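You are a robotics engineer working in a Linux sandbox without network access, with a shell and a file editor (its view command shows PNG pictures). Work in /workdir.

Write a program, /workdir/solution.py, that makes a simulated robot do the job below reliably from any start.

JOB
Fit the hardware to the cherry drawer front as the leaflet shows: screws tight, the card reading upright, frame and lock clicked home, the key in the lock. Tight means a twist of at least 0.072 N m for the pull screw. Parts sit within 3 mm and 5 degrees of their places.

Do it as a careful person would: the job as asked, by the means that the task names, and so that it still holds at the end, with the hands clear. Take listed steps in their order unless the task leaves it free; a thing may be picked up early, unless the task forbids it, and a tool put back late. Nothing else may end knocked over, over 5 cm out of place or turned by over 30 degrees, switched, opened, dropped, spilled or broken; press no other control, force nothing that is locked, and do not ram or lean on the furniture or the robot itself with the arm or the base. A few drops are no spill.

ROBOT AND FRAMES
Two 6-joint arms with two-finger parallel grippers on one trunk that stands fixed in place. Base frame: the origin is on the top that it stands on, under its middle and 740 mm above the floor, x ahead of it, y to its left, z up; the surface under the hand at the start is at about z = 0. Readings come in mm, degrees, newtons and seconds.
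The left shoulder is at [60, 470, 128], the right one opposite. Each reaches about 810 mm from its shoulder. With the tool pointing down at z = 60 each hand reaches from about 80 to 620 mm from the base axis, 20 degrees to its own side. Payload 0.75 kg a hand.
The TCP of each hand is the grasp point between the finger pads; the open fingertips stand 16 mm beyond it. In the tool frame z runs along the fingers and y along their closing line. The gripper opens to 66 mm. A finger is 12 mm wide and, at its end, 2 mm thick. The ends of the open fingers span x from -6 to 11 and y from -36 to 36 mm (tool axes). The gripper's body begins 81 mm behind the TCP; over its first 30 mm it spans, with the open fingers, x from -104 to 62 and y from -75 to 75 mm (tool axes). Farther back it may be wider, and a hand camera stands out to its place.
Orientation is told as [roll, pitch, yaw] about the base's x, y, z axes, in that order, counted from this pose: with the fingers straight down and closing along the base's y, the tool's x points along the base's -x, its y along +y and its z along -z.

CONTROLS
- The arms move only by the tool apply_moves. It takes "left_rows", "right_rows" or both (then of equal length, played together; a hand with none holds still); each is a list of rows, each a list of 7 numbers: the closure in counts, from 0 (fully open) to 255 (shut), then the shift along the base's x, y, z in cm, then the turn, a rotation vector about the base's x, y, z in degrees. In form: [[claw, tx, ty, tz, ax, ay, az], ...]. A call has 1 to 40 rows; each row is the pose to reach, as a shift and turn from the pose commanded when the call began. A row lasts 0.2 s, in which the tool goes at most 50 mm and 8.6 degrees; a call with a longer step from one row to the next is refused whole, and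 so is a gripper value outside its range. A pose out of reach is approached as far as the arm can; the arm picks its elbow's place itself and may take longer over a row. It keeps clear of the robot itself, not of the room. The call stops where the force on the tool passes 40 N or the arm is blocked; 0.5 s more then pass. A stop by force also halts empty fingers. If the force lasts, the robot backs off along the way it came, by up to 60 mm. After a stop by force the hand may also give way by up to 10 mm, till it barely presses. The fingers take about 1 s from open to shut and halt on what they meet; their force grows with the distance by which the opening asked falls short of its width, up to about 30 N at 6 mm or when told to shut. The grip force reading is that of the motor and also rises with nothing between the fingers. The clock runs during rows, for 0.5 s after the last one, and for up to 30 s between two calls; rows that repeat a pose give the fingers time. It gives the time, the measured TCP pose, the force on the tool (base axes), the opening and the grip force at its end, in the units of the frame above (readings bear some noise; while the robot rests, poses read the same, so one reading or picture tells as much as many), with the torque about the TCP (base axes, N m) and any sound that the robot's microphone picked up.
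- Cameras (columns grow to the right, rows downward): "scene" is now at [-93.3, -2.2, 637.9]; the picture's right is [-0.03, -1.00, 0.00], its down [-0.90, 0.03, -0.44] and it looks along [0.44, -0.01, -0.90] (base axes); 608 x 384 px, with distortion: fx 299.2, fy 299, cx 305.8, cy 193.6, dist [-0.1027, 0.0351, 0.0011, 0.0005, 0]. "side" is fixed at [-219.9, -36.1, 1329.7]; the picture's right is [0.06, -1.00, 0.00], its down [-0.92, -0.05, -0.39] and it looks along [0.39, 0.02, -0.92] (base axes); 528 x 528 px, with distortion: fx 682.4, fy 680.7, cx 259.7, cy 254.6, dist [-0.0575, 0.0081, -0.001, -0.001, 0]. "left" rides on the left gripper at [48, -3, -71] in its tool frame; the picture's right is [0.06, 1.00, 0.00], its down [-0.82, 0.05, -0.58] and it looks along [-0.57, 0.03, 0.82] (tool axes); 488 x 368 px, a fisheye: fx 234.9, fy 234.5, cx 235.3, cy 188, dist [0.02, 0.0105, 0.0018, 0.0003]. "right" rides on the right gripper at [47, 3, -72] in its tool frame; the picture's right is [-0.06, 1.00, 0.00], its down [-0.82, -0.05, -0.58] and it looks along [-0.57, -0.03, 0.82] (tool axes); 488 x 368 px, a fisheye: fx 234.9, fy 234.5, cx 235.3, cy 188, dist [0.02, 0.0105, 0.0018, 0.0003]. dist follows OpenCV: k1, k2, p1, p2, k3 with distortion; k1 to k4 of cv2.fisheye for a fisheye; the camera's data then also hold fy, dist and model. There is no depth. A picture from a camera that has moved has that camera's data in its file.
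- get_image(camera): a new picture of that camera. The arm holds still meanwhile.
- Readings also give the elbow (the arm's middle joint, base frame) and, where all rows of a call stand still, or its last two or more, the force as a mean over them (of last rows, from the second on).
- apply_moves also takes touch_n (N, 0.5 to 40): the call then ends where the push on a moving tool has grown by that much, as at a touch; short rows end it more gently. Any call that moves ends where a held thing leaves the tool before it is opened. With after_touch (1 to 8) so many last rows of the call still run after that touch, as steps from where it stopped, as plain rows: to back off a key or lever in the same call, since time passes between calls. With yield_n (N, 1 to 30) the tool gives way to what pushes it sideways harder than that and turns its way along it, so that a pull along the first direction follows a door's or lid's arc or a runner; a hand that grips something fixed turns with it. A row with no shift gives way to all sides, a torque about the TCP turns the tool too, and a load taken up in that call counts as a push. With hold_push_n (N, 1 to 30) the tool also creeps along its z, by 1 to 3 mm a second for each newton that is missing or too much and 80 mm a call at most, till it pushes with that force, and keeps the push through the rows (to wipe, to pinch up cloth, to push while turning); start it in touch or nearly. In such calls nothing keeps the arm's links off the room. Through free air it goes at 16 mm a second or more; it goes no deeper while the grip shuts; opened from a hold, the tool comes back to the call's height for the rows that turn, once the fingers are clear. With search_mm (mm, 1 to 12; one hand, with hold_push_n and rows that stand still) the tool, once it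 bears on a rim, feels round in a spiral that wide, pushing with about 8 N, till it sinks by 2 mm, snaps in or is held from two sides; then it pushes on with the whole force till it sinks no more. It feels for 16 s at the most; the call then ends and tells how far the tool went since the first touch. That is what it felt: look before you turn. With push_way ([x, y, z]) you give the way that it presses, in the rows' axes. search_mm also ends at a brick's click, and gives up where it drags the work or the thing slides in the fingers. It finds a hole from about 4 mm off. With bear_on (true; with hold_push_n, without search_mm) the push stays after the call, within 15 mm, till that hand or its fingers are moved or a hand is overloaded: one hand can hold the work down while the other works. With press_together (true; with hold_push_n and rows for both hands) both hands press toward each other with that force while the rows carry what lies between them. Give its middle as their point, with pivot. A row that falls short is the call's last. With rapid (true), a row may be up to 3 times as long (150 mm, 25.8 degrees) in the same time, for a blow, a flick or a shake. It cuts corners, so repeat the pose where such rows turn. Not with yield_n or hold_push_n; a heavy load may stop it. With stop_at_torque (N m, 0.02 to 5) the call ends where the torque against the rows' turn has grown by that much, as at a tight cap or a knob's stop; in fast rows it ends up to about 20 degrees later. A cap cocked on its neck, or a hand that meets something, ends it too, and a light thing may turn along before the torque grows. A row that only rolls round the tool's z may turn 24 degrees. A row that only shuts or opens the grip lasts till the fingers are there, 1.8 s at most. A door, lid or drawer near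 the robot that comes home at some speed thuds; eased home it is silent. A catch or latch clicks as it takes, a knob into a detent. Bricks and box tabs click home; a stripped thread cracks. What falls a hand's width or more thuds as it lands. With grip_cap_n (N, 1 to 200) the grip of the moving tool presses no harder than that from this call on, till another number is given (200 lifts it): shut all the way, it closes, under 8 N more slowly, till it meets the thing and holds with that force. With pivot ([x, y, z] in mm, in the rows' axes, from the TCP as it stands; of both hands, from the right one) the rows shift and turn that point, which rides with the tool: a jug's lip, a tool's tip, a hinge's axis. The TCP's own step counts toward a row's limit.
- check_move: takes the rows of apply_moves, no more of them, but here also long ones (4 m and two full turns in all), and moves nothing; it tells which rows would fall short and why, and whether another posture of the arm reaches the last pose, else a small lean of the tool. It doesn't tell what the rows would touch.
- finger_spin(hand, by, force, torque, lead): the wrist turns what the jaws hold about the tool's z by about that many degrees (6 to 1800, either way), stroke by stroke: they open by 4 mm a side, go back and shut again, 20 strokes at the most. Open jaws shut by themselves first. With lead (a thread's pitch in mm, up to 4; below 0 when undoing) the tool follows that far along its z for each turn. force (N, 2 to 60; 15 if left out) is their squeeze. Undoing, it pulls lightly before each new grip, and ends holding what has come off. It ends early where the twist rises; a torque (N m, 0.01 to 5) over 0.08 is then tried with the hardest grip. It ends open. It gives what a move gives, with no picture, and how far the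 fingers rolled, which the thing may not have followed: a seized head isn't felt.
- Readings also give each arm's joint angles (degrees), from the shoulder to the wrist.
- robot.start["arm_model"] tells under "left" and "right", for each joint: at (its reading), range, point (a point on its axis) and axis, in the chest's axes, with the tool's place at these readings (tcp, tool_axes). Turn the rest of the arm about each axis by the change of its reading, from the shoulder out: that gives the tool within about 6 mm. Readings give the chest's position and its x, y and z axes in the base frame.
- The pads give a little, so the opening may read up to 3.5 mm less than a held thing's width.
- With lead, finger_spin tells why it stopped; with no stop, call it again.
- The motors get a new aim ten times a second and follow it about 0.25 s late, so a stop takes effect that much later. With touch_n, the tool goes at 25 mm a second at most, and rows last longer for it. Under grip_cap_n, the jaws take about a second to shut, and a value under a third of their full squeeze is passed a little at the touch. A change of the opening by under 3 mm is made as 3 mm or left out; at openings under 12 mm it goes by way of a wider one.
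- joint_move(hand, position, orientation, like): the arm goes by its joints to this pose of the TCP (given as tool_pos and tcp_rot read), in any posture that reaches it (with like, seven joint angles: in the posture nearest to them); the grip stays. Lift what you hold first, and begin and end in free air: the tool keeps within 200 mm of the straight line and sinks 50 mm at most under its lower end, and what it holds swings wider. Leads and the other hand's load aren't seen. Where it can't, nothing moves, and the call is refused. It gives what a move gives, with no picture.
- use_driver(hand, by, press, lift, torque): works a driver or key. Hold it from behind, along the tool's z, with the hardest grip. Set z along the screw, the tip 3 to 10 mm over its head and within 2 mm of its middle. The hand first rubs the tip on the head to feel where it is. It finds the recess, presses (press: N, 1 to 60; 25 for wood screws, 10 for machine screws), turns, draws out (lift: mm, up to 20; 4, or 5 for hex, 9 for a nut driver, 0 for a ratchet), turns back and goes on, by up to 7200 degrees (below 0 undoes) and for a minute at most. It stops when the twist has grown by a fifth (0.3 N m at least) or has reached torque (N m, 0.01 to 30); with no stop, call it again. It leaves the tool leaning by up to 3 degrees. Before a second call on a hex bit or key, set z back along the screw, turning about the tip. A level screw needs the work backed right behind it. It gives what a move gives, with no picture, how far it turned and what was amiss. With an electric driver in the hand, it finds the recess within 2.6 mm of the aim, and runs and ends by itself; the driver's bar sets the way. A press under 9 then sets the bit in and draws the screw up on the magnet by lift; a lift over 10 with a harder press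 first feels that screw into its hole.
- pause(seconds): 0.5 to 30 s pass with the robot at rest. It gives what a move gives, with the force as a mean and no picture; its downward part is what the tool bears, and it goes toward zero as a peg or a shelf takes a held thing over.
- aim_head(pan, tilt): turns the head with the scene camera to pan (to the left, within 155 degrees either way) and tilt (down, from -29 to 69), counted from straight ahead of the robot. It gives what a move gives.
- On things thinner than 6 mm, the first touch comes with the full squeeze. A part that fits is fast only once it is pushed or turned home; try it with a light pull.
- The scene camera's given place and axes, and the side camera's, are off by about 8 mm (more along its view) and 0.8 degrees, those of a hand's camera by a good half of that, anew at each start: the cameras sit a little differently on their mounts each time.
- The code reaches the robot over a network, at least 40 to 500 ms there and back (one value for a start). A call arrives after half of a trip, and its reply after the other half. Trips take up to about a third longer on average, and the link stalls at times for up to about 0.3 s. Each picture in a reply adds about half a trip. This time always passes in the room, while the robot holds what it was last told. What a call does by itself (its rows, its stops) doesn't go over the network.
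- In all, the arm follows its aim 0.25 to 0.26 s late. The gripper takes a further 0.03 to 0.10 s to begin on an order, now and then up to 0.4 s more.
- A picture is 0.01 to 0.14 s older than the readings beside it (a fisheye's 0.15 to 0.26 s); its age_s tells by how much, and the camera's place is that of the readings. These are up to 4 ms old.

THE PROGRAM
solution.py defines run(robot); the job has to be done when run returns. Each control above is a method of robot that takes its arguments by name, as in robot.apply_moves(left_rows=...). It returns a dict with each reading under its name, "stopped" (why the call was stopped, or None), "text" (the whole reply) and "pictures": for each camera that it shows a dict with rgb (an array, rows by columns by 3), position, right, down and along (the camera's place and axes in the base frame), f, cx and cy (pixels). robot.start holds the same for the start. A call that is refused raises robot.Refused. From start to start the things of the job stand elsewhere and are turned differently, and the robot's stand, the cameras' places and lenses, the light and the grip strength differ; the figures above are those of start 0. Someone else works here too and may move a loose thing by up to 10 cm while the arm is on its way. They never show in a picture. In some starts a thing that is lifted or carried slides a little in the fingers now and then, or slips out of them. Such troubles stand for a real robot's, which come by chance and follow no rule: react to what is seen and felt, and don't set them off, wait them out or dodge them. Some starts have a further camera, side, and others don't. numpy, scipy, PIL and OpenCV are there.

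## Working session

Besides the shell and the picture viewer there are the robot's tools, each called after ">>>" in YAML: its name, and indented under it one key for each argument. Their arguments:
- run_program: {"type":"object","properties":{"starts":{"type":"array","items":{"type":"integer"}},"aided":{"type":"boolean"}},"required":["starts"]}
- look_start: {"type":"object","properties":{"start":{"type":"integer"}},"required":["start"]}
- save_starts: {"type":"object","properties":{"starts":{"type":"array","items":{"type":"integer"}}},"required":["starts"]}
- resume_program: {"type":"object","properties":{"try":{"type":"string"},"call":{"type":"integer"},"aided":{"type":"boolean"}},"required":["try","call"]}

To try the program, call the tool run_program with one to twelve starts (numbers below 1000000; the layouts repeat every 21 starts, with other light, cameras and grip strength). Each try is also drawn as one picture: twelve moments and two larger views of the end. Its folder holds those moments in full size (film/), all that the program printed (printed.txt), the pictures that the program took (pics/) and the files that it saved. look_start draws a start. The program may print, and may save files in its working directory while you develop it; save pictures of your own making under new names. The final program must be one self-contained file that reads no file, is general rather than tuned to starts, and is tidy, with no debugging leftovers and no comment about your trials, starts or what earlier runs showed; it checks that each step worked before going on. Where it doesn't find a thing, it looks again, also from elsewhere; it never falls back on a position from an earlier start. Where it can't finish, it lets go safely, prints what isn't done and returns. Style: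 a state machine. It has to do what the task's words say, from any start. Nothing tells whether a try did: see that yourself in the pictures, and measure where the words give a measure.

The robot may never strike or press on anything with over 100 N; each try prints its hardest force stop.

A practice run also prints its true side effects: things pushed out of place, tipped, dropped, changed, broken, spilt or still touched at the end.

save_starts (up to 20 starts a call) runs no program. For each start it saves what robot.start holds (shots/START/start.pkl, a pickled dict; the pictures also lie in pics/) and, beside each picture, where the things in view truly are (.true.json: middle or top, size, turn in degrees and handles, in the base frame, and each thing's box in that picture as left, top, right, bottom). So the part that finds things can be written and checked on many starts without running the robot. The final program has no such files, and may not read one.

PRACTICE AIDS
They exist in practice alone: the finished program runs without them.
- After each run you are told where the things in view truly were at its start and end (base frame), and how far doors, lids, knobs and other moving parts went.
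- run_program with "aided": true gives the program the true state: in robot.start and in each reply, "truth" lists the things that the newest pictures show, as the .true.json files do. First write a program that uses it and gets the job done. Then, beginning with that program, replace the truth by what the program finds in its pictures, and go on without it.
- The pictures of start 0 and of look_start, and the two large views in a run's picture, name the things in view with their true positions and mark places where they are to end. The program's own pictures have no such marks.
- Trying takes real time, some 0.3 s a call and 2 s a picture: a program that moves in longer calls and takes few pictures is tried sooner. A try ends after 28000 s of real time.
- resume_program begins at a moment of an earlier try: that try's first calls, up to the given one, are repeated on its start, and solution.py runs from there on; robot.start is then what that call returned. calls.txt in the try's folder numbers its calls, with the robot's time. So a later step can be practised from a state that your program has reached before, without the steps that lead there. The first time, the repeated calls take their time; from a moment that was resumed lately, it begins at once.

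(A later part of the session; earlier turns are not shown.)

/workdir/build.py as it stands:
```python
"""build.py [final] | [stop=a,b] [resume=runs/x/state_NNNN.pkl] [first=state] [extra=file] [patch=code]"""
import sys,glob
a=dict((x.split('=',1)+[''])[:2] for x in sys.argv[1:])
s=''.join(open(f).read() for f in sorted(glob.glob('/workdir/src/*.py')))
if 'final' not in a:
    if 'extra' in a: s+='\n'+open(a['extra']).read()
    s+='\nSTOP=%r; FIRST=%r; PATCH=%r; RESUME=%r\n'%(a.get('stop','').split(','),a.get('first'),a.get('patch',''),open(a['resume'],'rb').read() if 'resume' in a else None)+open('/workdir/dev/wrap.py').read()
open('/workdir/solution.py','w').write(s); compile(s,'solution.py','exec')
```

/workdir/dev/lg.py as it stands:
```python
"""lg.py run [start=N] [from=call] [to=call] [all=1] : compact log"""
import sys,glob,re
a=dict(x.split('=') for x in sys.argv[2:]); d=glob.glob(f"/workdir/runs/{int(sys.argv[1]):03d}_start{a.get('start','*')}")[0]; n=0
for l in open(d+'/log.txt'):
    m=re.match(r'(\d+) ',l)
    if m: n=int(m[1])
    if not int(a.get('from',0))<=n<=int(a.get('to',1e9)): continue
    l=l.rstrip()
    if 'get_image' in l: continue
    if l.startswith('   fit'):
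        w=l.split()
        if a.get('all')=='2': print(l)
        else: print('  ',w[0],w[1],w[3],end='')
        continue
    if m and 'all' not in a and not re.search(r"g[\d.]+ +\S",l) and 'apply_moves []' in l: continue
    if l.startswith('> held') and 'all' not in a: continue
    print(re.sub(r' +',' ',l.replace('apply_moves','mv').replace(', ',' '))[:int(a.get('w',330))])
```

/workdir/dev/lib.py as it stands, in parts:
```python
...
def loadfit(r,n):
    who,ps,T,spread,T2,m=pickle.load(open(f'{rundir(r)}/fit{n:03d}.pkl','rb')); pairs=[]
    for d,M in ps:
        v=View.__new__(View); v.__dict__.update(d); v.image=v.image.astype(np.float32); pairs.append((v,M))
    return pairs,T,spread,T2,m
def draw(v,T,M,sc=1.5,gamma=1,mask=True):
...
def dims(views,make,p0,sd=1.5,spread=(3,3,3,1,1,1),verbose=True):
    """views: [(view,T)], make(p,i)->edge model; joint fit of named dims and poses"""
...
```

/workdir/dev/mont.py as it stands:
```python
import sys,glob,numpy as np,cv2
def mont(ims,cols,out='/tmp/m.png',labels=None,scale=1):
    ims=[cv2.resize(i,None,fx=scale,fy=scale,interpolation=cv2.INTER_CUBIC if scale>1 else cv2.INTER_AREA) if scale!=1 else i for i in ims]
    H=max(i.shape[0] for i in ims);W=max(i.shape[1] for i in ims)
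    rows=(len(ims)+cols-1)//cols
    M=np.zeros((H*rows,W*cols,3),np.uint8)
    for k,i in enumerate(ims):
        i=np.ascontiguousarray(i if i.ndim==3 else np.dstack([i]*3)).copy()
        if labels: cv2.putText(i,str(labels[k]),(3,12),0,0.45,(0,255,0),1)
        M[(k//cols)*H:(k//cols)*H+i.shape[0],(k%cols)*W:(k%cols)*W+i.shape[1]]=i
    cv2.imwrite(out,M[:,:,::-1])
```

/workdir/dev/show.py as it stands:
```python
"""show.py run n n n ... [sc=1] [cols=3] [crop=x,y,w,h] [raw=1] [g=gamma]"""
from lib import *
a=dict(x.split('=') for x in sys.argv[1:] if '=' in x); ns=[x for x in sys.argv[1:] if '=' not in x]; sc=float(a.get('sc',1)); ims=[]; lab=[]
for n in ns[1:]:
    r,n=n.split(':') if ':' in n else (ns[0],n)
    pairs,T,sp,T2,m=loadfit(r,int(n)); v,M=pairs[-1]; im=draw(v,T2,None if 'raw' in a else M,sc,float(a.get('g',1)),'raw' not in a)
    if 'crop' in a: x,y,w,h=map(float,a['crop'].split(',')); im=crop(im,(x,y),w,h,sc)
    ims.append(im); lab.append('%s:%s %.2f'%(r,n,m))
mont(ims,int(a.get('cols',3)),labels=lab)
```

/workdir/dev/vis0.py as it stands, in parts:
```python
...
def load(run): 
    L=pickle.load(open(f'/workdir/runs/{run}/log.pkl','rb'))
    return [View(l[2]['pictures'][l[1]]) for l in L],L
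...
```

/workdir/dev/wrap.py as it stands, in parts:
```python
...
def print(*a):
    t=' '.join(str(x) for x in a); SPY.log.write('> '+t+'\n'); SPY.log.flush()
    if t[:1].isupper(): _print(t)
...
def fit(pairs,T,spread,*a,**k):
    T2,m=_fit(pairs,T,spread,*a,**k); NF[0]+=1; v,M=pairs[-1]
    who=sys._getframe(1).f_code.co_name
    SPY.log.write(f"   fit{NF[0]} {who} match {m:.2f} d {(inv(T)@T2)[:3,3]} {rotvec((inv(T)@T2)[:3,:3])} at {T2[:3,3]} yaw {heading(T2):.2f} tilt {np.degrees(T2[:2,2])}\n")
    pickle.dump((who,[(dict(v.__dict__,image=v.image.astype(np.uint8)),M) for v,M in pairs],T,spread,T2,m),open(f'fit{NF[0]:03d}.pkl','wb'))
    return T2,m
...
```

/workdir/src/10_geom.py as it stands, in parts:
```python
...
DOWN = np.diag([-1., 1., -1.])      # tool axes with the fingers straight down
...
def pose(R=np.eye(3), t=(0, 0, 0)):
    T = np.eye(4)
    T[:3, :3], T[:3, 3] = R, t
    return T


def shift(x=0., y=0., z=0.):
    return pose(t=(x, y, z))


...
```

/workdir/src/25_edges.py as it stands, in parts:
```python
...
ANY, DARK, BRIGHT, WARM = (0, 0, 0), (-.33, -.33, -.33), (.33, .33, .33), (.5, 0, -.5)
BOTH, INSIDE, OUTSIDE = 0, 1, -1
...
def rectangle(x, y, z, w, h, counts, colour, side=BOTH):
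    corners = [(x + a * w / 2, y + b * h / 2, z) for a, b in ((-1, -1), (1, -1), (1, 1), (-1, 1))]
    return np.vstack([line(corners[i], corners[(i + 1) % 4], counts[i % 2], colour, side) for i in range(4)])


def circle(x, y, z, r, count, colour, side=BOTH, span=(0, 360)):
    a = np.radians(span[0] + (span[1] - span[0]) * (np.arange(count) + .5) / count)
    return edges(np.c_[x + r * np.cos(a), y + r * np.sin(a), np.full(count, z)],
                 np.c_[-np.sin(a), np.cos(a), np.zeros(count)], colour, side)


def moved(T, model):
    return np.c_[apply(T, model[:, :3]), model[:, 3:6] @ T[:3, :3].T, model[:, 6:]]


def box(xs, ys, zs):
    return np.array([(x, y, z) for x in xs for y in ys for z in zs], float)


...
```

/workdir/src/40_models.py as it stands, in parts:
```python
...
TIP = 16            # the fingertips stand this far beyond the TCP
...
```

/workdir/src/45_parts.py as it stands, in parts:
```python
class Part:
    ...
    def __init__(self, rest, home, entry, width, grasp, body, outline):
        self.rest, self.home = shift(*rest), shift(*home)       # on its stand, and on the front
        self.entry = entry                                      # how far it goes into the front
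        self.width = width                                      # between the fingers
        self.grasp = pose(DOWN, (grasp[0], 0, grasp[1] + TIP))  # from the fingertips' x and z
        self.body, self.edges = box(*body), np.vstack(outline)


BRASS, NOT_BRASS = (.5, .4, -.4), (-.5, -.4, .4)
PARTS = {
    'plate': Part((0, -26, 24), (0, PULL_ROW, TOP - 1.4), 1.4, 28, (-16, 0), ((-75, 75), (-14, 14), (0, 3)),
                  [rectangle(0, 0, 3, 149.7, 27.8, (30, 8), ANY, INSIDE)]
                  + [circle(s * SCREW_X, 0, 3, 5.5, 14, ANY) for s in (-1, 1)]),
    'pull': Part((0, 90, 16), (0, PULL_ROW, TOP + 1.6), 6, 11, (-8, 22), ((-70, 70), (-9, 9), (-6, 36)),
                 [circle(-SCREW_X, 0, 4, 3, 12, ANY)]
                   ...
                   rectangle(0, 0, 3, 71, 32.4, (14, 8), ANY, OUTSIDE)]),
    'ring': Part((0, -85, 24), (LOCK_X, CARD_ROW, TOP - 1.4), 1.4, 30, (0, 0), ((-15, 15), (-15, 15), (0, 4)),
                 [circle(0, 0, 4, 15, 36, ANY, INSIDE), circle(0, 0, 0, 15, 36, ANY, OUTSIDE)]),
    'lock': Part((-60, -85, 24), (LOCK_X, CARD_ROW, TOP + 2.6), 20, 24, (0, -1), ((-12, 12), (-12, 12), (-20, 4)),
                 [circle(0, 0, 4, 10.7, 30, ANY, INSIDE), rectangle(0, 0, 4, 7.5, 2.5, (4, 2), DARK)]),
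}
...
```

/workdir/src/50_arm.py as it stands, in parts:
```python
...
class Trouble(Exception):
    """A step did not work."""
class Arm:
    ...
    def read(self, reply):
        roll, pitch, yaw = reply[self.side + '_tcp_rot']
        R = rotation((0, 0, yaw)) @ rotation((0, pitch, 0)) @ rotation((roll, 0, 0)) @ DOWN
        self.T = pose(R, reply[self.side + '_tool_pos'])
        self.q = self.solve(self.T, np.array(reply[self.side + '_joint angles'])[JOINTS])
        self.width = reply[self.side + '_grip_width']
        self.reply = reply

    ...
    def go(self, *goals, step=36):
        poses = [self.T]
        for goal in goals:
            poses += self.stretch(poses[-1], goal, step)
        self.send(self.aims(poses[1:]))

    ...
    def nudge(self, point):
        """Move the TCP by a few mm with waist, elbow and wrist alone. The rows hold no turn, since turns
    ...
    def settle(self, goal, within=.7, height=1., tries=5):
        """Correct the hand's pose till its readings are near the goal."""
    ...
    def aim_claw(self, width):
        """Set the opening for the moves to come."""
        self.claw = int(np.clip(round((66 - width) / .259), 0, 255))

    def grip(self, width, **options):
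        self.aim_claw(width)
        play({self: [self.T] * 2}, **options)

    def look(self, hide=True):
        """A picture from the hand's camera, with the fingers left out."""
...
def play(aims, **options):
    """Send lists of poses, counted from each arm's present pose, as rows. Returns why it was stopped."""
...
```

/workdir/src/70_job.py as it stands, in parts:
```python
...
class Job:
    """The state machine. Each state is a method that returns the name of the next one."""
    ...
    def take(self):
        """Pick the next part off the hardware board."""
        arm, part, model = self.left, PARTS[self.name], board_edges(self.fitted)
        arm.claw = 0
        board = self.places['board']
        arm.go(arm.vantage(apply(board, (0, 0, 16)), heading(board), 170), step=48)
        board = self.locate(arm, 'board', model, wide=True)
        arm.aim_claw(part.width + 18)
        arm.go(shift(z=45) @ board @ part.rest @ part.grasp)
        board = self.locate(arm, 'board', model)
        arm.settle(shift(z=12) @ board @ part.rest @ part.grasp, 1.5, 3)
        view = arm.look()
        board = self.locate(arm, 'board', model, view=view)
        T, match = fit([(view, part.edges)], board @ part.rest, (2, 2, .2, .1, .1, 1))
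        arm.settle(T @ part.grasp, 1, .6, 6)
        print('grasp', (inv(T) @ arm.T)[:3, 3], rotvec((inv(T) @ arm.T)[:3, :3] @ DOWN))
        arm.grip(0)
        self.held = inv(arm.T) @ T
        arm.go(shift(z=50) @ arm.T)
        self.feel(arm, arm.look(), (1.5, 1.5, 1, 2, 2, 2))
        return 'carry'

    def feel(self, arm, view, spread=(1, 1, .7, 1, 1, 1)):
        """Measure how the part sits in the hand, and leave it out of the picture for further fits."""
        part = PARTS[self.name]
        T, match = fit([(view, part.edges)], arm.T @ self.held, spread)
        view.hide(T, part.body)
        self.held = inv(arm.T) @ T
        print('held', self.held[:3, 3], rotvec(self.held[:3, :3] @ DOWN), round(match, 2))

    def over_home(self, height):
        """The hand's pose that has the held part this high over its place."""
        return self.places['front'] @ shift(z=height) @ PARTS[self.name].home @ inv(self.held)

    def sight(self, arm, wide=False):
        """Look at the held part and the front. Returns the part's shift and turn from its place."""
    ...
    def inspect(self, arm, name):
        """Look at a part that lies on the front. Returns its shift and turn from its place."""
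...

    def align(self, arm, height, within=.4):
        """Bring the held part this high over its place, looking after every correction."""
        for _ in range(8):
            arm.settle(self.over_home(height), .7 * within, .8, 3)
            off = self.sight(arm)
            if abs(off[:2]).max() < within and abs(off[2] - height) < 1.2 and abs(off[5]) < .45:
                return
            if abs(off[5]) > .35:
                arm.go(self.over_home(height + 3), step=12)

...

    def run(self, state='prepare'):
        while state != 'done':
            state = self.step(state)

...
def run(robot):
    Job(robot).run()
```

View /workdir/start0/pics/000_scene.png

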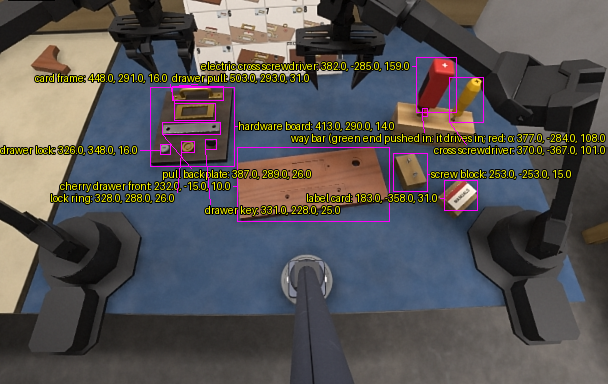

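```bash
cd /workdir; python3 -c "
import json
d=json.load(open('shots/0/pics/000_scene.true.json'))
for t in (d if isinstance(d,list) else d.get('things',d)): print({k:v for k,v in t.items() if k!='box'})
"; python3 dev/lg.py 29 all=1 w=260 | head -90
```

```text
{'name': 'cherry drawer front', 'centre': [232.0, -15.0, 10.0], 'size': [340.0, 144.0, 19.0], 'yaw': -83.0, 'tilt': 0, 'foot_top_z': [0.0, 19.0]}
{'name': 'pull backplate', 'centre': [387.0, 289.0, 26.0], 'size': [150.0, 28.0, 3.0], 'yaw': -88.0, 'tilt': 0, 'foot_top_z': [24.0, 27.0]}
{'name': 'drawer pull', 'centre': [503.0, 293.0, 31.0], 'size': [140.0, 18.0, 41.0], 'yaw': -88.0, 'tilt': 0, 'foot_top_z': [10.0, 52.0]}
{'name': 'label card', 'centre': [183.0, -358.0, 31.0], 'size': [76.0, 38.0, 2.0], 'yaw': -52.0, 'tilt': 0, 'foot_top_z': [30.0, 32.0]}
{'name': 'lock ring', 'centre': [328.0, 288.0, 26.0], 'size': [30.0, 30.0, 4.0], 'yaw': -88.0, 'tilt': 0, 'foot_top_z': [24.0, 28.0]}
{'name': 'drawer key', 'centre': [331.0, 228.0, 25.0], 'size': [24.0, 6.0, 44.0], 'yaw': -88.0, 'tilt': 3, 'foot_top_z': [3.0, 47.0]}
{'name': 'pull screw', 'centre': [234.0, -257.0, 32.0], 'size': [9.0, 9.0, 22.0], 'yaw': -78.0, 'tilt': 0, 'foot_top_z': [21.0, 43.0]}
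{'name': 'pull screw', 'centre': [273.0, -249.0, 32.0], 'size': [9.0, 9.0, 22.0], 'yaw': -78.0, 'tilt': 0, 'foot_top_z': [21.0, 43.0]}
{'name': 'card frame', 'centre': [448.0, 291.0, 16.0], 'size': [104.0, 48.0, 13.0], 'yaw': -88.0, 'tilt': 0, 'foot_top_z': [9.0, 22.0]}
{'name': 'drawer lock', 'centre': [326.0, 348.0, 16.0], 'size': [24.0, 24.0, 24.0], 'yaw': -88.0, 'tilt': 0, 'foot_top_z': [4.0, 28.0]}
{'name': 'hardware board', 'centre': [413.0, 290.0, 14.0], 'size': [190.0, 240.0, 27.0], 'yaw': -88.0, 'tilt': 0, 'foot_top_z': [0.0, 27.0]}
{'name': 'electric cross screwdriver', 'centre': [382.0, -285.0, 159.0], 'size': [42.0, 42.0, 134.0], 'yaw': -99.0, 'tilt': 0, 'foot_top_z': [92.0, 226.0]}
{'name': 'way bar (green end pushed in: it drives in; red: o', 'centre': [377.0, -284.0, 108.0], 'moves': 'slides', 'axis': [-0.99, 0.16, -0.01], 'now': 5.0, 'shut_open': [-5.0, 5.0]}
{'name': 'electric cross screwdriver shaft', 'centre': [383.0, -285.0, 55.0], 'moves': 'turns', 'axis': [-0.01, 0.0, 1.0], 'pivot': [383.0, -285.0, 6.0], 'now': -0.0, 'shut_open': [0.0, 360.0]}
{'name': 'screw block', 'centre': [253.0, -253.0, 15.0], 'size': [50.0, 80.0, 30.0], 'yaw': -78.0, 'tilt': 0, 'foot_top_z': [0.0, 30.0]}
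{'name': 'cross screwdriver', 'centre': [370.0, -367.0, 101.0], 'size': [32.0, 28.0, 190.0], 'yaw': -99.0, 'tilt': 1, 'foot_top_z': [6.0, 196.0]}
69 117.1 pause [('seconds' 0.5)]
70 118.2 pause [('seconds' 0.5)]
=== take after call 70 t=118.2
71 122.8 mv [] l [413.1 310.0 195.4] [-3.3 -0.1 -86.2] F[10.0 -4.6 4.7] w66.0 g0.1
   fit1 locate 0.9873 125.5 mv [] l [329.9 287.3 85.0] [1.3 1.2 -86.0] F[4.0 -1.6 -2.8] w47.9 g0.1
   fit2 locate 0.8875 128.0 mv [] l [327.0 283.8 55.6] [1.2 0.4 -86.1] F[-2.0 -0.1 -1.4] w47.9 g0.1
76 129.3 mv [] l [329.5 286.1 52.2] [1.6 0.0 -86.0] F[-0.4 -1.0 6.1] w47.9 g0.1
77 130.7 mv [] l [326.5 287.7 46.5] [0.4 1.1 -86.2] F[-3.2 2.4 -2.8] w47.9 g0.0
78 132.1 mv [] l [327.8 286.1 51.8] [0.1 1.4 -86.3] F[-1.5 2.5 -2.8] w47.9 g0.1
79 133.5 mv [] l [328.7 285.1 51.4] [1.1 0.5 -86.3] F[3.2 -1.6 -2.8] w47.9 g0.0
   fit3 locate 0.90   fit4 take 0.7881 135.2 mv [] l [328.1 283.9 43.3] [1.0 0.4 -86.3] F[2.7 -1.8 1.6] w47.9 g0.0
82 136.6 mv [] l [327.7 285.7 39.6] [1.3 0.1 -86.1] F[0.1 0.0 2.3] w47.9 g0.0
> grasp [-0.09 -0.28 15.62] [ 0.48 -0.59 0.3 ]
83 138.0 mv [] l [327.7 285.7 39.6] [1.3 0.1 -86.2] F[-0.8 -1.1 3.7] w28.9 g29.9
84 139.8 mv [] l [327.8 286.4 82.8] [0.6 0.9 -86.1] F[6.2 -3.6 -1.2] w28.9 g29.9
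   fit5 feel 0.79> held [-1.44 -0.08 15.17] [0.8 0.18 0.2 ] 0.79
=== carry after call 85 t=139.8
86 144.6 mv [] l [371.8 26.3 120.7] [3.7 -1.0 -2.8] F[-9.3 12.6 -5.6] w28.9 g30.0
   fit6 feel 0.88> held [-1.46 -0.05 15.37] [0.78 0.3 0.2 ] 0.88
   fit7 locate 0.96> off [-1.91 3.54 86.38] [ 2.29 0.2 -0.46]
88 146.7 mv [] l [374.0 25.2 59.9] [1.6 -1.0 -2.3] F[8.3 -12.2 0.4] w28.9 g30.0
   fit8 feel 0.88> held [-1.3 0.07 14.89] [0.63 0.07 0.2 ] 0.88
   fit9 locate 1.00> off [ 0.2 1.85 26.47] [ 0.73 -0.16 0.33]
=== seat after call 89 t=146.7
90 148.7 mv [] l [372.9 25.1 43.2] [1.0 -0.8 -2.8] F[-1.1 1.5 -1.4] w28.9 g29.8
   fit10 feel 0.88> held [-1.34 -0.01 15.03] [0.79 0.21 0.2 ] 0.88
   fit11 locate 1.00> off [-1.19 1.74 9.57] [-0.11 0.15 -0.25]
92 150.4 mv [] l [373.4 23.8 36.4] [-0.1 -1.5 -2.8] F[5.2 -7.5 7.3] w28.9 g30.7
93 151.8 mv [] l [374.6 21.7 36.5] [1.0 -1.2 -2.4] F[4.1 -5.7 5.7] w28.9 g30.1
94 153.0 mv [] l [374.1 22.2 36.5] [1.1 -1.1 -2.2] F[-0.4 0.5 1.2] w28.9 g30.3
   fit12 feel 0.83> held [-1.4 0.03 15.14] [0.69 0.24 0.2 ] 0.83
   fit13 locate 1.00> off [ 0.95 -1.21 2.76] [ 0.3 -0.16 0.4 ]
96 154.5 mv [] l [371.7 24.5 36.4] [1.2 -0.6 -2.8] F[-5.5 8.4 -0.5] w28.9 g30.0
97 155.7 mv [] l [372.4 24.1 36.3] [1.0 -0.7 -2.9] F[1.2 -2.0 4.6] w28.9 g30.1
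98 156.9 mv [] l [373.3 23.3 36.1] [0.7 -0.8 -3.0] F[-3.0 4.1 4.3] w28.9 g29.8
99 158.1 mv [] l [373.3 23.3 36.1] [0.7 -0.8 -3.0] F[-0.4 0.1 4.7] w28.9 g29.5
   fit14 feel 0.96> held [-0.46 0.05 14.05] [ 0.73 -0.65 0.2 ] 0.96
   fit15 locate 1.00> off [-1.14 -0.37 3.58] [-0.27 -0.74 -0.38]
101 159.6 mv [] l [373.6 23.1 36.2] [1.0 0.1 -2.6] F[-4.6 6.5 3.5] w28.9 g30.7
102 160.8 mv [] l [373.7 23.1 36.2] [1.0 0.2 -2.6] F[-5.6 4.7 4.2] w28.9 g30.5
103 162.0 mv [] l [374.3 22.3 36.3] [0.8 -0.2 -2.7] F[7.4 -11.5 9.8] w28.9 g30.0
104 163.2 mv [] l [374.3 22.3 36.3] [0.6 -0.3 -2.7] F[-1.2 1.0 4.6] w28.9 g30.3
   fit16 feel 0.58> held [-0.05 -0. 13.44] [ 0.6 -1.25 0.19] 0.58
   fit17 locate 1.00> off [-0.5 -1.16 4.24] [-0.2 -0.83 0.01]
106 164.5 mv [] l [374.3 22.4 36.2] [0.6 -0.3 -2.7] F[3.5 -8.9 8.3] w28.9 g29.8
107 165.7 mv [] l [374.3 22.4 36.2] [0.6 -0.4 -2.8] F[1.4 -5.1 8.5] w28.9 g30.1
108 167.1 mv [] l [374.6 22.5 36.1] [0.4 0.6 -2.7] F[8.9 -16.4 13.0] w28.9 g30.1
   fit18 feel 0.62> held [ 0.39 0.07 12.91] [ 0.73 -1.83 0.19] 0.62
   fit19 locate 1.00> off [-0.82 -1.01 4.78] [-0.63 -0.57 -0.02]
110 168.4 mv [] l [374.5 22.6 36.1] [0.0 0.3 -2.7] F[-0.1 -6.3 11.2] w28.7 g29.9
111 169.8 mv [] l [375.4 22.5 36.1] [0.6 1.4 -3.1] F[5.8 -14.5 14.5] w28.9 g30.7
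112 170.9 mv [] l [375.4 22.6 36.1] [0.5 1.3 -3.0] F[3.5 -10.0 14.1] w28.9 g30.8
   fit20 feel 0.71> held [ 1.61 0.48 12.06] [ 0.71 -2.57 0.18] 0.71
   fit21 locate 1.00> off [-1.76 -0.36 5.88] [-0.44 -0.6 -0.37]
114 172.5 mv [] l [375.6 22.4 36.2] [1.0 1.9 -2.9] F[-8.9 5.4 10.2] w28.9 g30.1
115 173.8 mv [] l [375.6 22.4 36.2] [1.0 1.9 -2.9] F[-6.5 2.0 18.4] w28.7 g30.4
116 175.2 mv [] l [375.6 22.5 36.0] [0.6 1.7 -3.0] F[1.5 -9.5 26.1] w28.7 g30.4
117 176.6 mv [] l [375.6 22.5 36.0] [0.4 1.6 -3.0] F[-7.4 2.7 31.6] w28.7 g30.1
   fit22 feel 0.70> held [ 2.07 0.57 11.27] [ 0.75 -3.14 0.18] 0.7
   fit23 locate 1.00> off [-2. -0.51 6.81] [-0.47 -0.85 -0.41]
119 177.8 mv [] l [376.8 22.0 36.0] [0.1 1.6 -2.9] F[14.8 -19.9 5.7] w28.9 g29.7 stopped in row 3 (left hand): the force on the tool passed its limit at 40 N (the readings are from after the stop); the commanded pose is now the measured one ['stops so far: 1 t
```

```bash
cd /workdir; python3 dev/show.py 29 4 10 12 22 sc=3 cols=2 crop=240,190,220,150 raw=1
```

```text
(no output)
```

View /tmp/m.png

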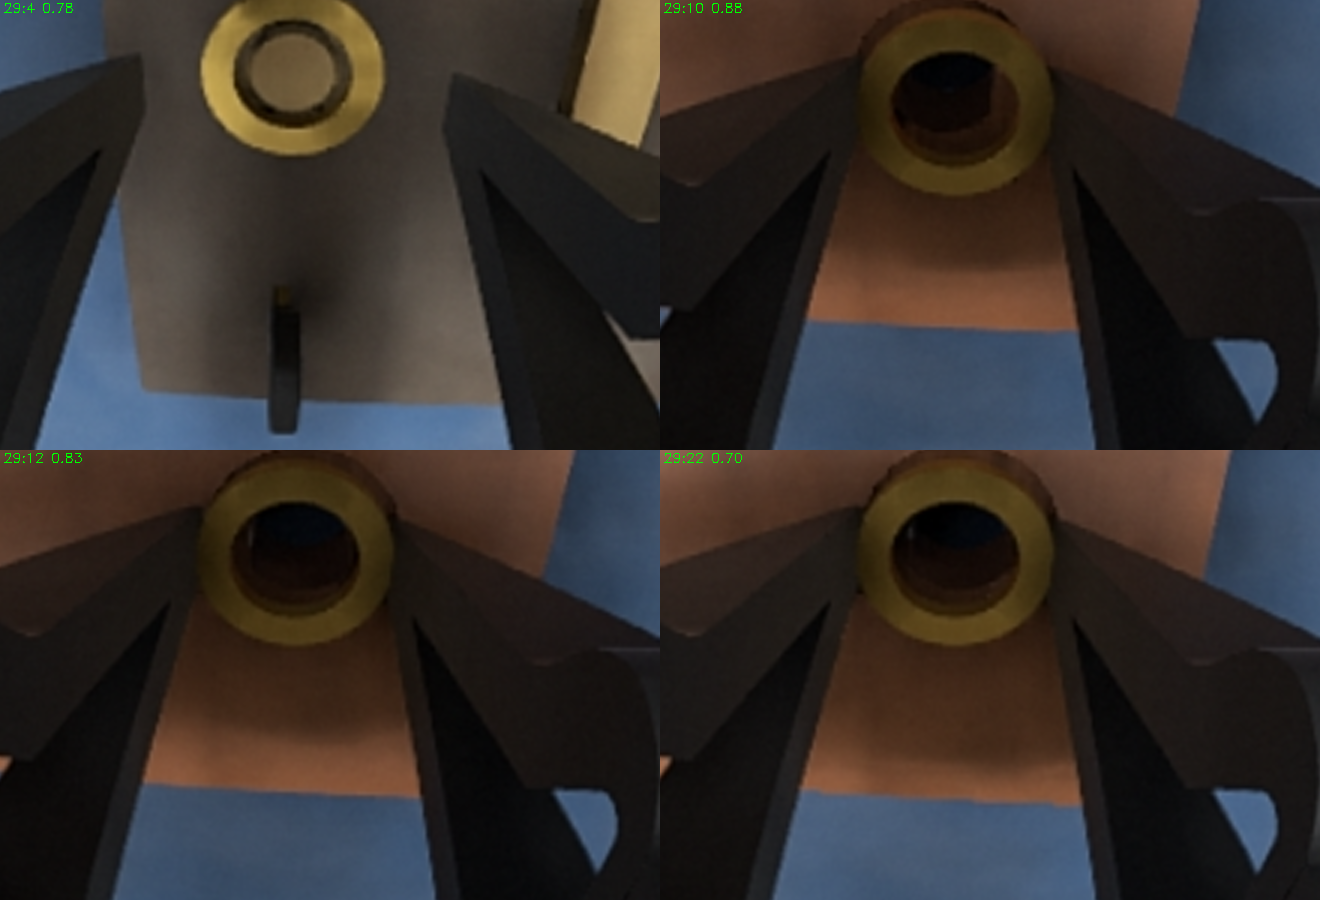

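```bash
cd /workdir; cat > /tmp/a.py <<'E'
import sys; sys.path.insert(0,'/workdir/dev')
from lib import *
views=[]
for n in (2,3):
    pairs,T,sp,T2,m=loadfit(29,n); views.append((pairs[0][0],T2))
def make(p,i):
    parts=[rectangle(0,0,16,190,240,(26,32),(.4,0,-.6),INSIDE)]+[moved(PARTS[k].rest,PARTS[k].edges) for k in('plate','frame','pull')]
    parts+=[circle(p['x'],-85+p['y'],p['z'],p['ro'],36,BRASS),circle(p['x'],-85+p['y'],p['z'],p['ri'],24,NOT_BRASS)]
    parts+=[circle(-60,-85,p['lz'],p['lr'],36,BRASS)]
    return np.vstack(parts)
p,Ts=dims(views,make,dict(x=0,y=0,z=28,ro=15,ri=9.6,lz=28,lr=11))
ims=[draw(v,T,make(p,0),2) for (v,_),T in zip(views,Ts)]
mont(ims,2)
E
python3 /tmp/a.py
```

```text
{'x': '0.04±0.30', 'y': '-0.03±0.04', 'z': '28.24±0.75', 'ro': '15.08±0.10', 'ri': '9.80±0.07', 'lz': '28.04±0.66', 'lr': '10.62±0.06'} med 0.08
```

View /tmp/m.png

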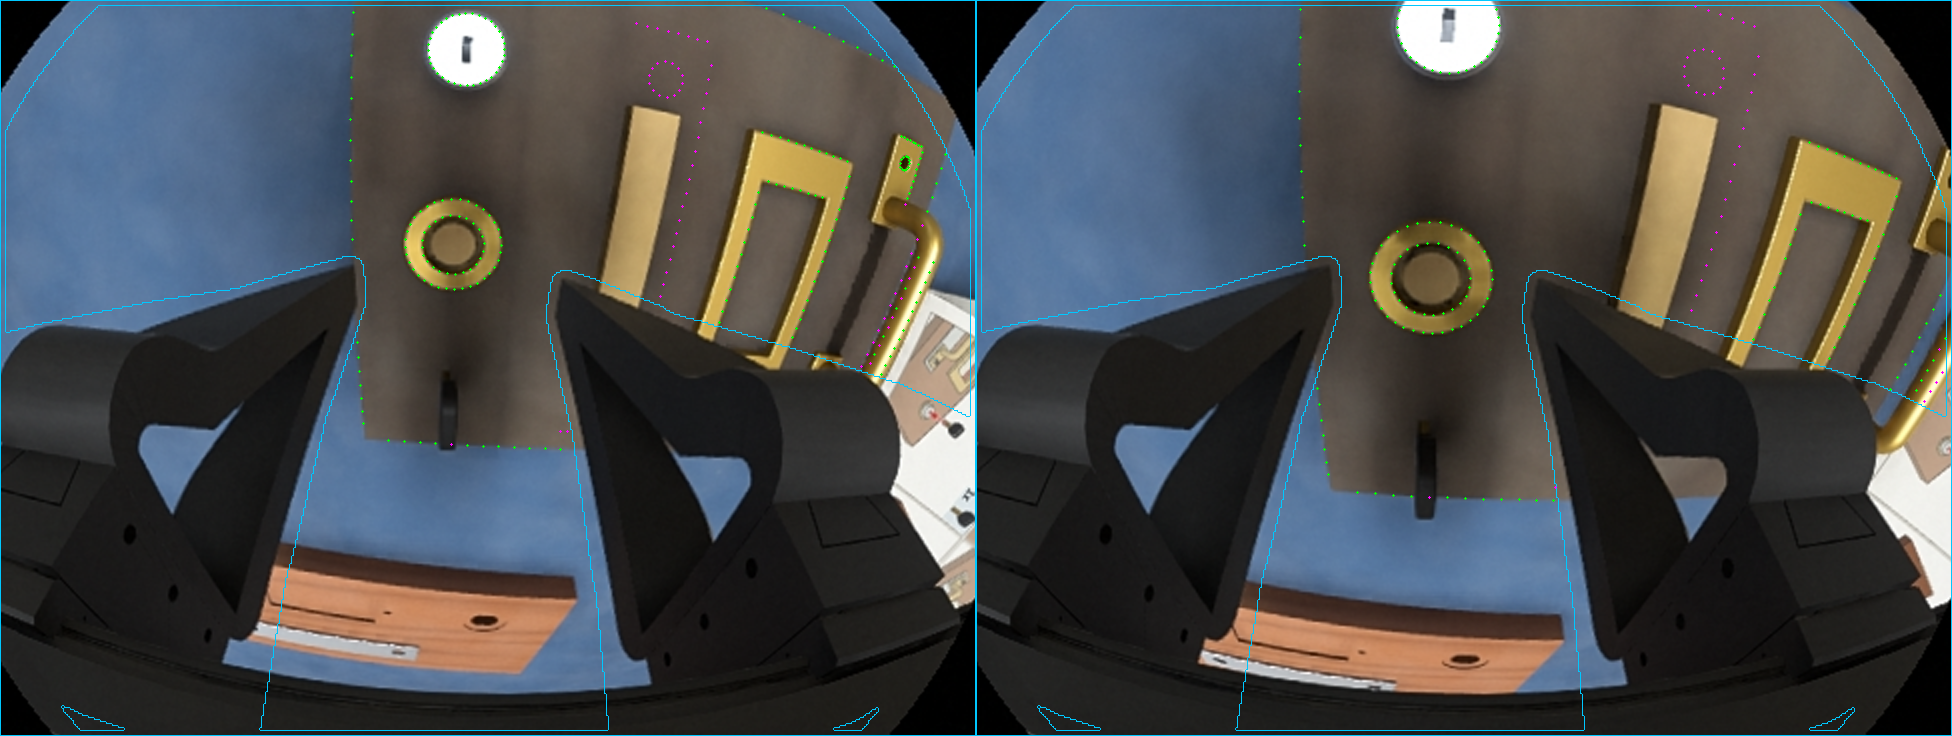

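```bash
cd /workdir
python3 - <<'E'
import re
p='/workdir/src/45_parts.py'; s=open(p).read()
s=s.replace("""30, (0, 0), ((-15, 15), (-15, 15), (0, 4)),
                 [circle(0, 0, 4, 15, 36, ANY, INSIDE), circle(0, 0, 0, 15, 36, ANY, OUTSIDE)]),""","""30, (0, 1.6), ((-15, 15), (-15, 15), (0, 4)),
                 [circle(0, 0, 4, 15.05, 36, BRASS), circle(0, 0, 4, 9.8, 24, NOT_BRASS)]),""")
s=s.replace("circle(0, 0, 4, 10.7, 30, ANY, INSIDE), rectangle(0, 0, 4, 7.5, 2.5, (4, 2), DARK)","circle(0, 0, 4, 10.6, 30, BRIGHT), rectangle(0, 0, 4, 7.5, 2.5, (4, 2), DARK)")
s=s.replace("TOP + 2.6), 20, 24","TOP + 2.6), 20, 24")
open(p,'w').write(s)
p='/workdir/src/70_job.py'; s=open(p).read()
s=s.replace("""        self.held = inv(arm.T) @ T
        arm.go(shift(z=50) @ arm.T)
        self.feel(arm, arm.look(), (1.5, 1.5, 1, 2, 2, 2))
        return 'carry'
""","""        self.grasped = inv(arm.T) @ T
        arm.go(shift(z=50) @ arm.T)
        self.feel(arm, arm.look())
        return 'carry'
""")
s=s.replace("def feel(self, arm, view, spread=(1, 1, .7, 1, 1, 1)):","def feel(self, arm, view):")
s=s.replace("T, match = fit([(view, part.edges)], arm.T @ self.held, spread)","T, match = fit([(view, part.edges)], arm.T @ self.grasped, (1, 1.5, .15, .7, .7, 2))")
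i=s.index("    def align("); j=s.index("    def run(self")
s=s[:i]+'''    def align(self, arm, height, within=.35):
        """Bring the held part this high over its place, looking after every correction."""
        for _ in range(8):
            arm.settle(self.over_home(height), .7 * within, .8, 2)
            off = self.sight(arm)
            if abs(off[:2]).max() < within and abs(off[2] - height) < 1.2 and abs(off[5]) < PARTS[self.name].turn:
                return
            if abs(off[5]) > PARTS[self.name].turn:
                arm.go(self.over_home(height + 4), step=12)
                self.sight(arm)

    def seat(self):
        arm, part = self.left, PARTS[self.name]
        arm.go(self.over_home(part.entry + 10), step=12)
        self.sight(arm)
        for attempt in range(4):
            self.align(arm, part.entry + 2.2)
            arm.nudge(self.over_home(part.entry - 2.5)[:3, 3])
            off = self.sight(arm)
            if off[2] < part.entry - 1.2 or part.entry < 2:
                break
            arm.nudge(arm.T[:3, 3] + (0, 0, off[2] - part.entry + 2.5 + 2))
            self.sight(arm)
        else:
            raise Trouble('did not go in')
        for height in np.r_[np.arange(part.entry - 6, 0, -4), 0] if part.entry > 2 else ():
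            arm.nudge(self.over_home(height)[:3, 3])
            if self.sight(arm)[2] > height + 2:
                break
        arm.grip(part.width + 8)
        arm.go(shift(z=25) @ arm.T)
        self.inspect(arm, self.name)
        self.fitted.append(self.name)
        return 'press' if self.name in ('lock', 'frame') else 'next'

    def press(self):
        arm, part = self.left, PARTS[self.name]
        arm.aim_claw({'lock': 9, 'frame': 38}[self.name])
        off = self.inspect(arm, self.name)
        top = lambda z: self.places['front'] @ part.home @ pose(DOWN, (0, 0, part.body[:, 2].max() + TIP + z))
        arm.settle(top(off[2] + 5))
        self.inspect(arm, self.name)
        arm.settle(top(off[2] + 2), .4)
        for i in range(6):
            play({arm: [shift(z=-k) @ arm.T for k in (1, 2, 3, 4, 4, 4)]})
        play({arm: [shift(z=k) @ arm.T for k in (5, 10, 20, 30, 40, 45)]})
        self.inspect(arm, self.name)
        return 'next'

'''+s[j:]
open(p,'w').write(s)
p='/workdir/src/45_parts.py'; s=open(p).read()
s=s.replace("        self.body, self.edges = box(*body), np.vstack(outline)\n","        self.body, self.edges = box(*body), np.vstack(outline)\n        self.turn = .45 if body[0][1] > 20 else 1.5             # how far it may be turned as it enters\n")
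open(p,'w').write(s)
E
cat > /tmp/x.py <<'E'
def _next(self):
    order=['ring','lock','frame']
    if self.name==order[-1]: return 'done'
    self.name=order[order.index(self.name)+1]
    self.left.go(shift(z=60)@self.left.T)
    return 'take'
Job.next=_next
E
ls runs/021_start0/state*; python3 build.py resume=runs/021_start0/state_0068.pkl first=take extra=/tmp/x.py "patch=j.name='ring'"
```

```text
runs/021_start0/state_0048.pkl
runs/021_start0/state_0068.pkl
runs/021_start0/state_0079.pkl
```

>>> resume_program:
  try: "021_start0"
  call: 68
  aided: true

```text
start 0: the program crashed; ended at 274 s after 132 calls; force stops 0; side effects: none; picture: runs/030_start0/film.png
truly, at the start (base frame, mm): cherry drawer front middle [232.0, -15.0, 10.0], turned -83.0 degrees; pull backplate middle [387.0, 289.0, 26.0], turned -88.0 degrees; drawer pull middle [503.0, 293.0, 31.0], turned -88.0 degrees; label card middle [183.0, -358.0, 31.0], turned -52.0 degrees; lock ring middle [328.0, 288.0, 26.0], turned -88.0 degrees; drawer key middle [331.0, 228.0, 25.0], turned -88.0 degrees; pull screw middle [234.0, -257.0, 32.0], turned -78.0 degrees; pull screw middle [273.0, -249.0, 32.0], turned -78.0 degrees; card frame middle [448.0, 291.0, 16.0], turned -88.0 degrees; drawer lock middle [326.0, 348.0, 16.0], turned -88.0 degrees; hardware board middle [413.0, 290.0, 14.0], turned -88.0 degrees; electric cross screwdriver middle [382.0, -285.0, 159.0], turned -99.0 degrees; way bar (green end pushed in: it drives in; red: o middle [377.0, -284.0, 108.0], slid to 5.0 (shut -5.0, open 5.0); electric cross screwdriver shaft middle [383.0, -285.0, 55.0], turned to -0.0 degrees (shut 0.0, open 360.0); screw block middle [253.0, -253.0, 15.0], turned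 -78.0 degrees; cross screwdriver middle [370.0, -367.0, 101.0], turned -99.0 degrees
truly, at the end (base frame, mm): cherry drawer front middle [254.0, 3.0, 10.0], turned -5.0 degrees; pull backplate middle [250.0, -31.0, 21.0], turned -5.0 degrees; drawer pull middle [503.0, 293.0, 31.0], turned -88.0 degrees; label card middle [183.0, -358.0, 31.0], turned -52.0 degrees; lock ring middle [371.0, 25.0, 20.0], turned -13.0 degrees; drawer key middle [330.0, 228.0, 25.0], turned -88.0 degrees; pull screw middle [234.0, -257.0, 32.0], turned -78.0 degrees; pull screw middle [273.0, -249.0, 32.0], turned -78.0 degrees; card frame middle [254.0, 36.0, 26.0], turned -5.0 degrees; drawer lock middle [371.0, 24.0, 16.0], turned -6.0 degrees; cross screwdriver middle [370.0, -367.0, 101.0], turned -99.0 degrees; electric cross screwdriver middle [382.0, -285.0, 159.0], turned -99.0 degrees; screw block middle [253.0, -253.0, 15.0], turned -78.0 degrees; way bar (green end pushed in: it drives in; red: o middle [377.0, -284.0, 108.0], slid to 5.0 (shut -5.0, open 5.0); hardware board middle [412.0, 290.0, 14.0], turned -88.0 degrees; card rest middle [183.0, -358.0, 15.0], turned -52.0 degrees
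truly, parts that move: way bar (green end pushed in: it drives in; red: o slides from -5 (shut) to 5 (open) mm: 5 at the start, 5 to 5 on the way, 5 at the end; electric cross screwdriver shaft turns from 0 (shut) to 360 (open) degrees: -0 at the start, -0 to -0 on the way, -0 at the end
Traceback (most recent call last):
  File "solution.py", line 922, in run
    j.run(FIRST or state)
    ~~~~~^^^^^^^^^^^^^^^^
  File "solution.py", line 853, in run
    state = self.step(state)
  File "solution.py", line 908, in _st
    return _step(j,state)
  File "solution.py", line 856, in step
    return getattr(self, state)()
           ~~~~~~~~~~~~~~~~~~~~^^
  File "solution.py", line 798, in carry
    arm.go(self.over_home(30))
    ~~~~~~^^^^^^^^^^^^^^^^^^^^
  File "solution.py", line 498, in go
    self.send(self.aims(poses[1:]))
    ~~~~~~~~~^^^^^^^^^^^^^^^^^^^^^^
  File "solution.py", line 502, in send
    raise Trouble(f'the {self.side} arm was stopped: {self.reply["stopped"]}')
<run_path>.Trouble: the left arm was stopped: stopped in row 6 (left hand): the held thing left the tool; the commanded pose is now the measured one
```

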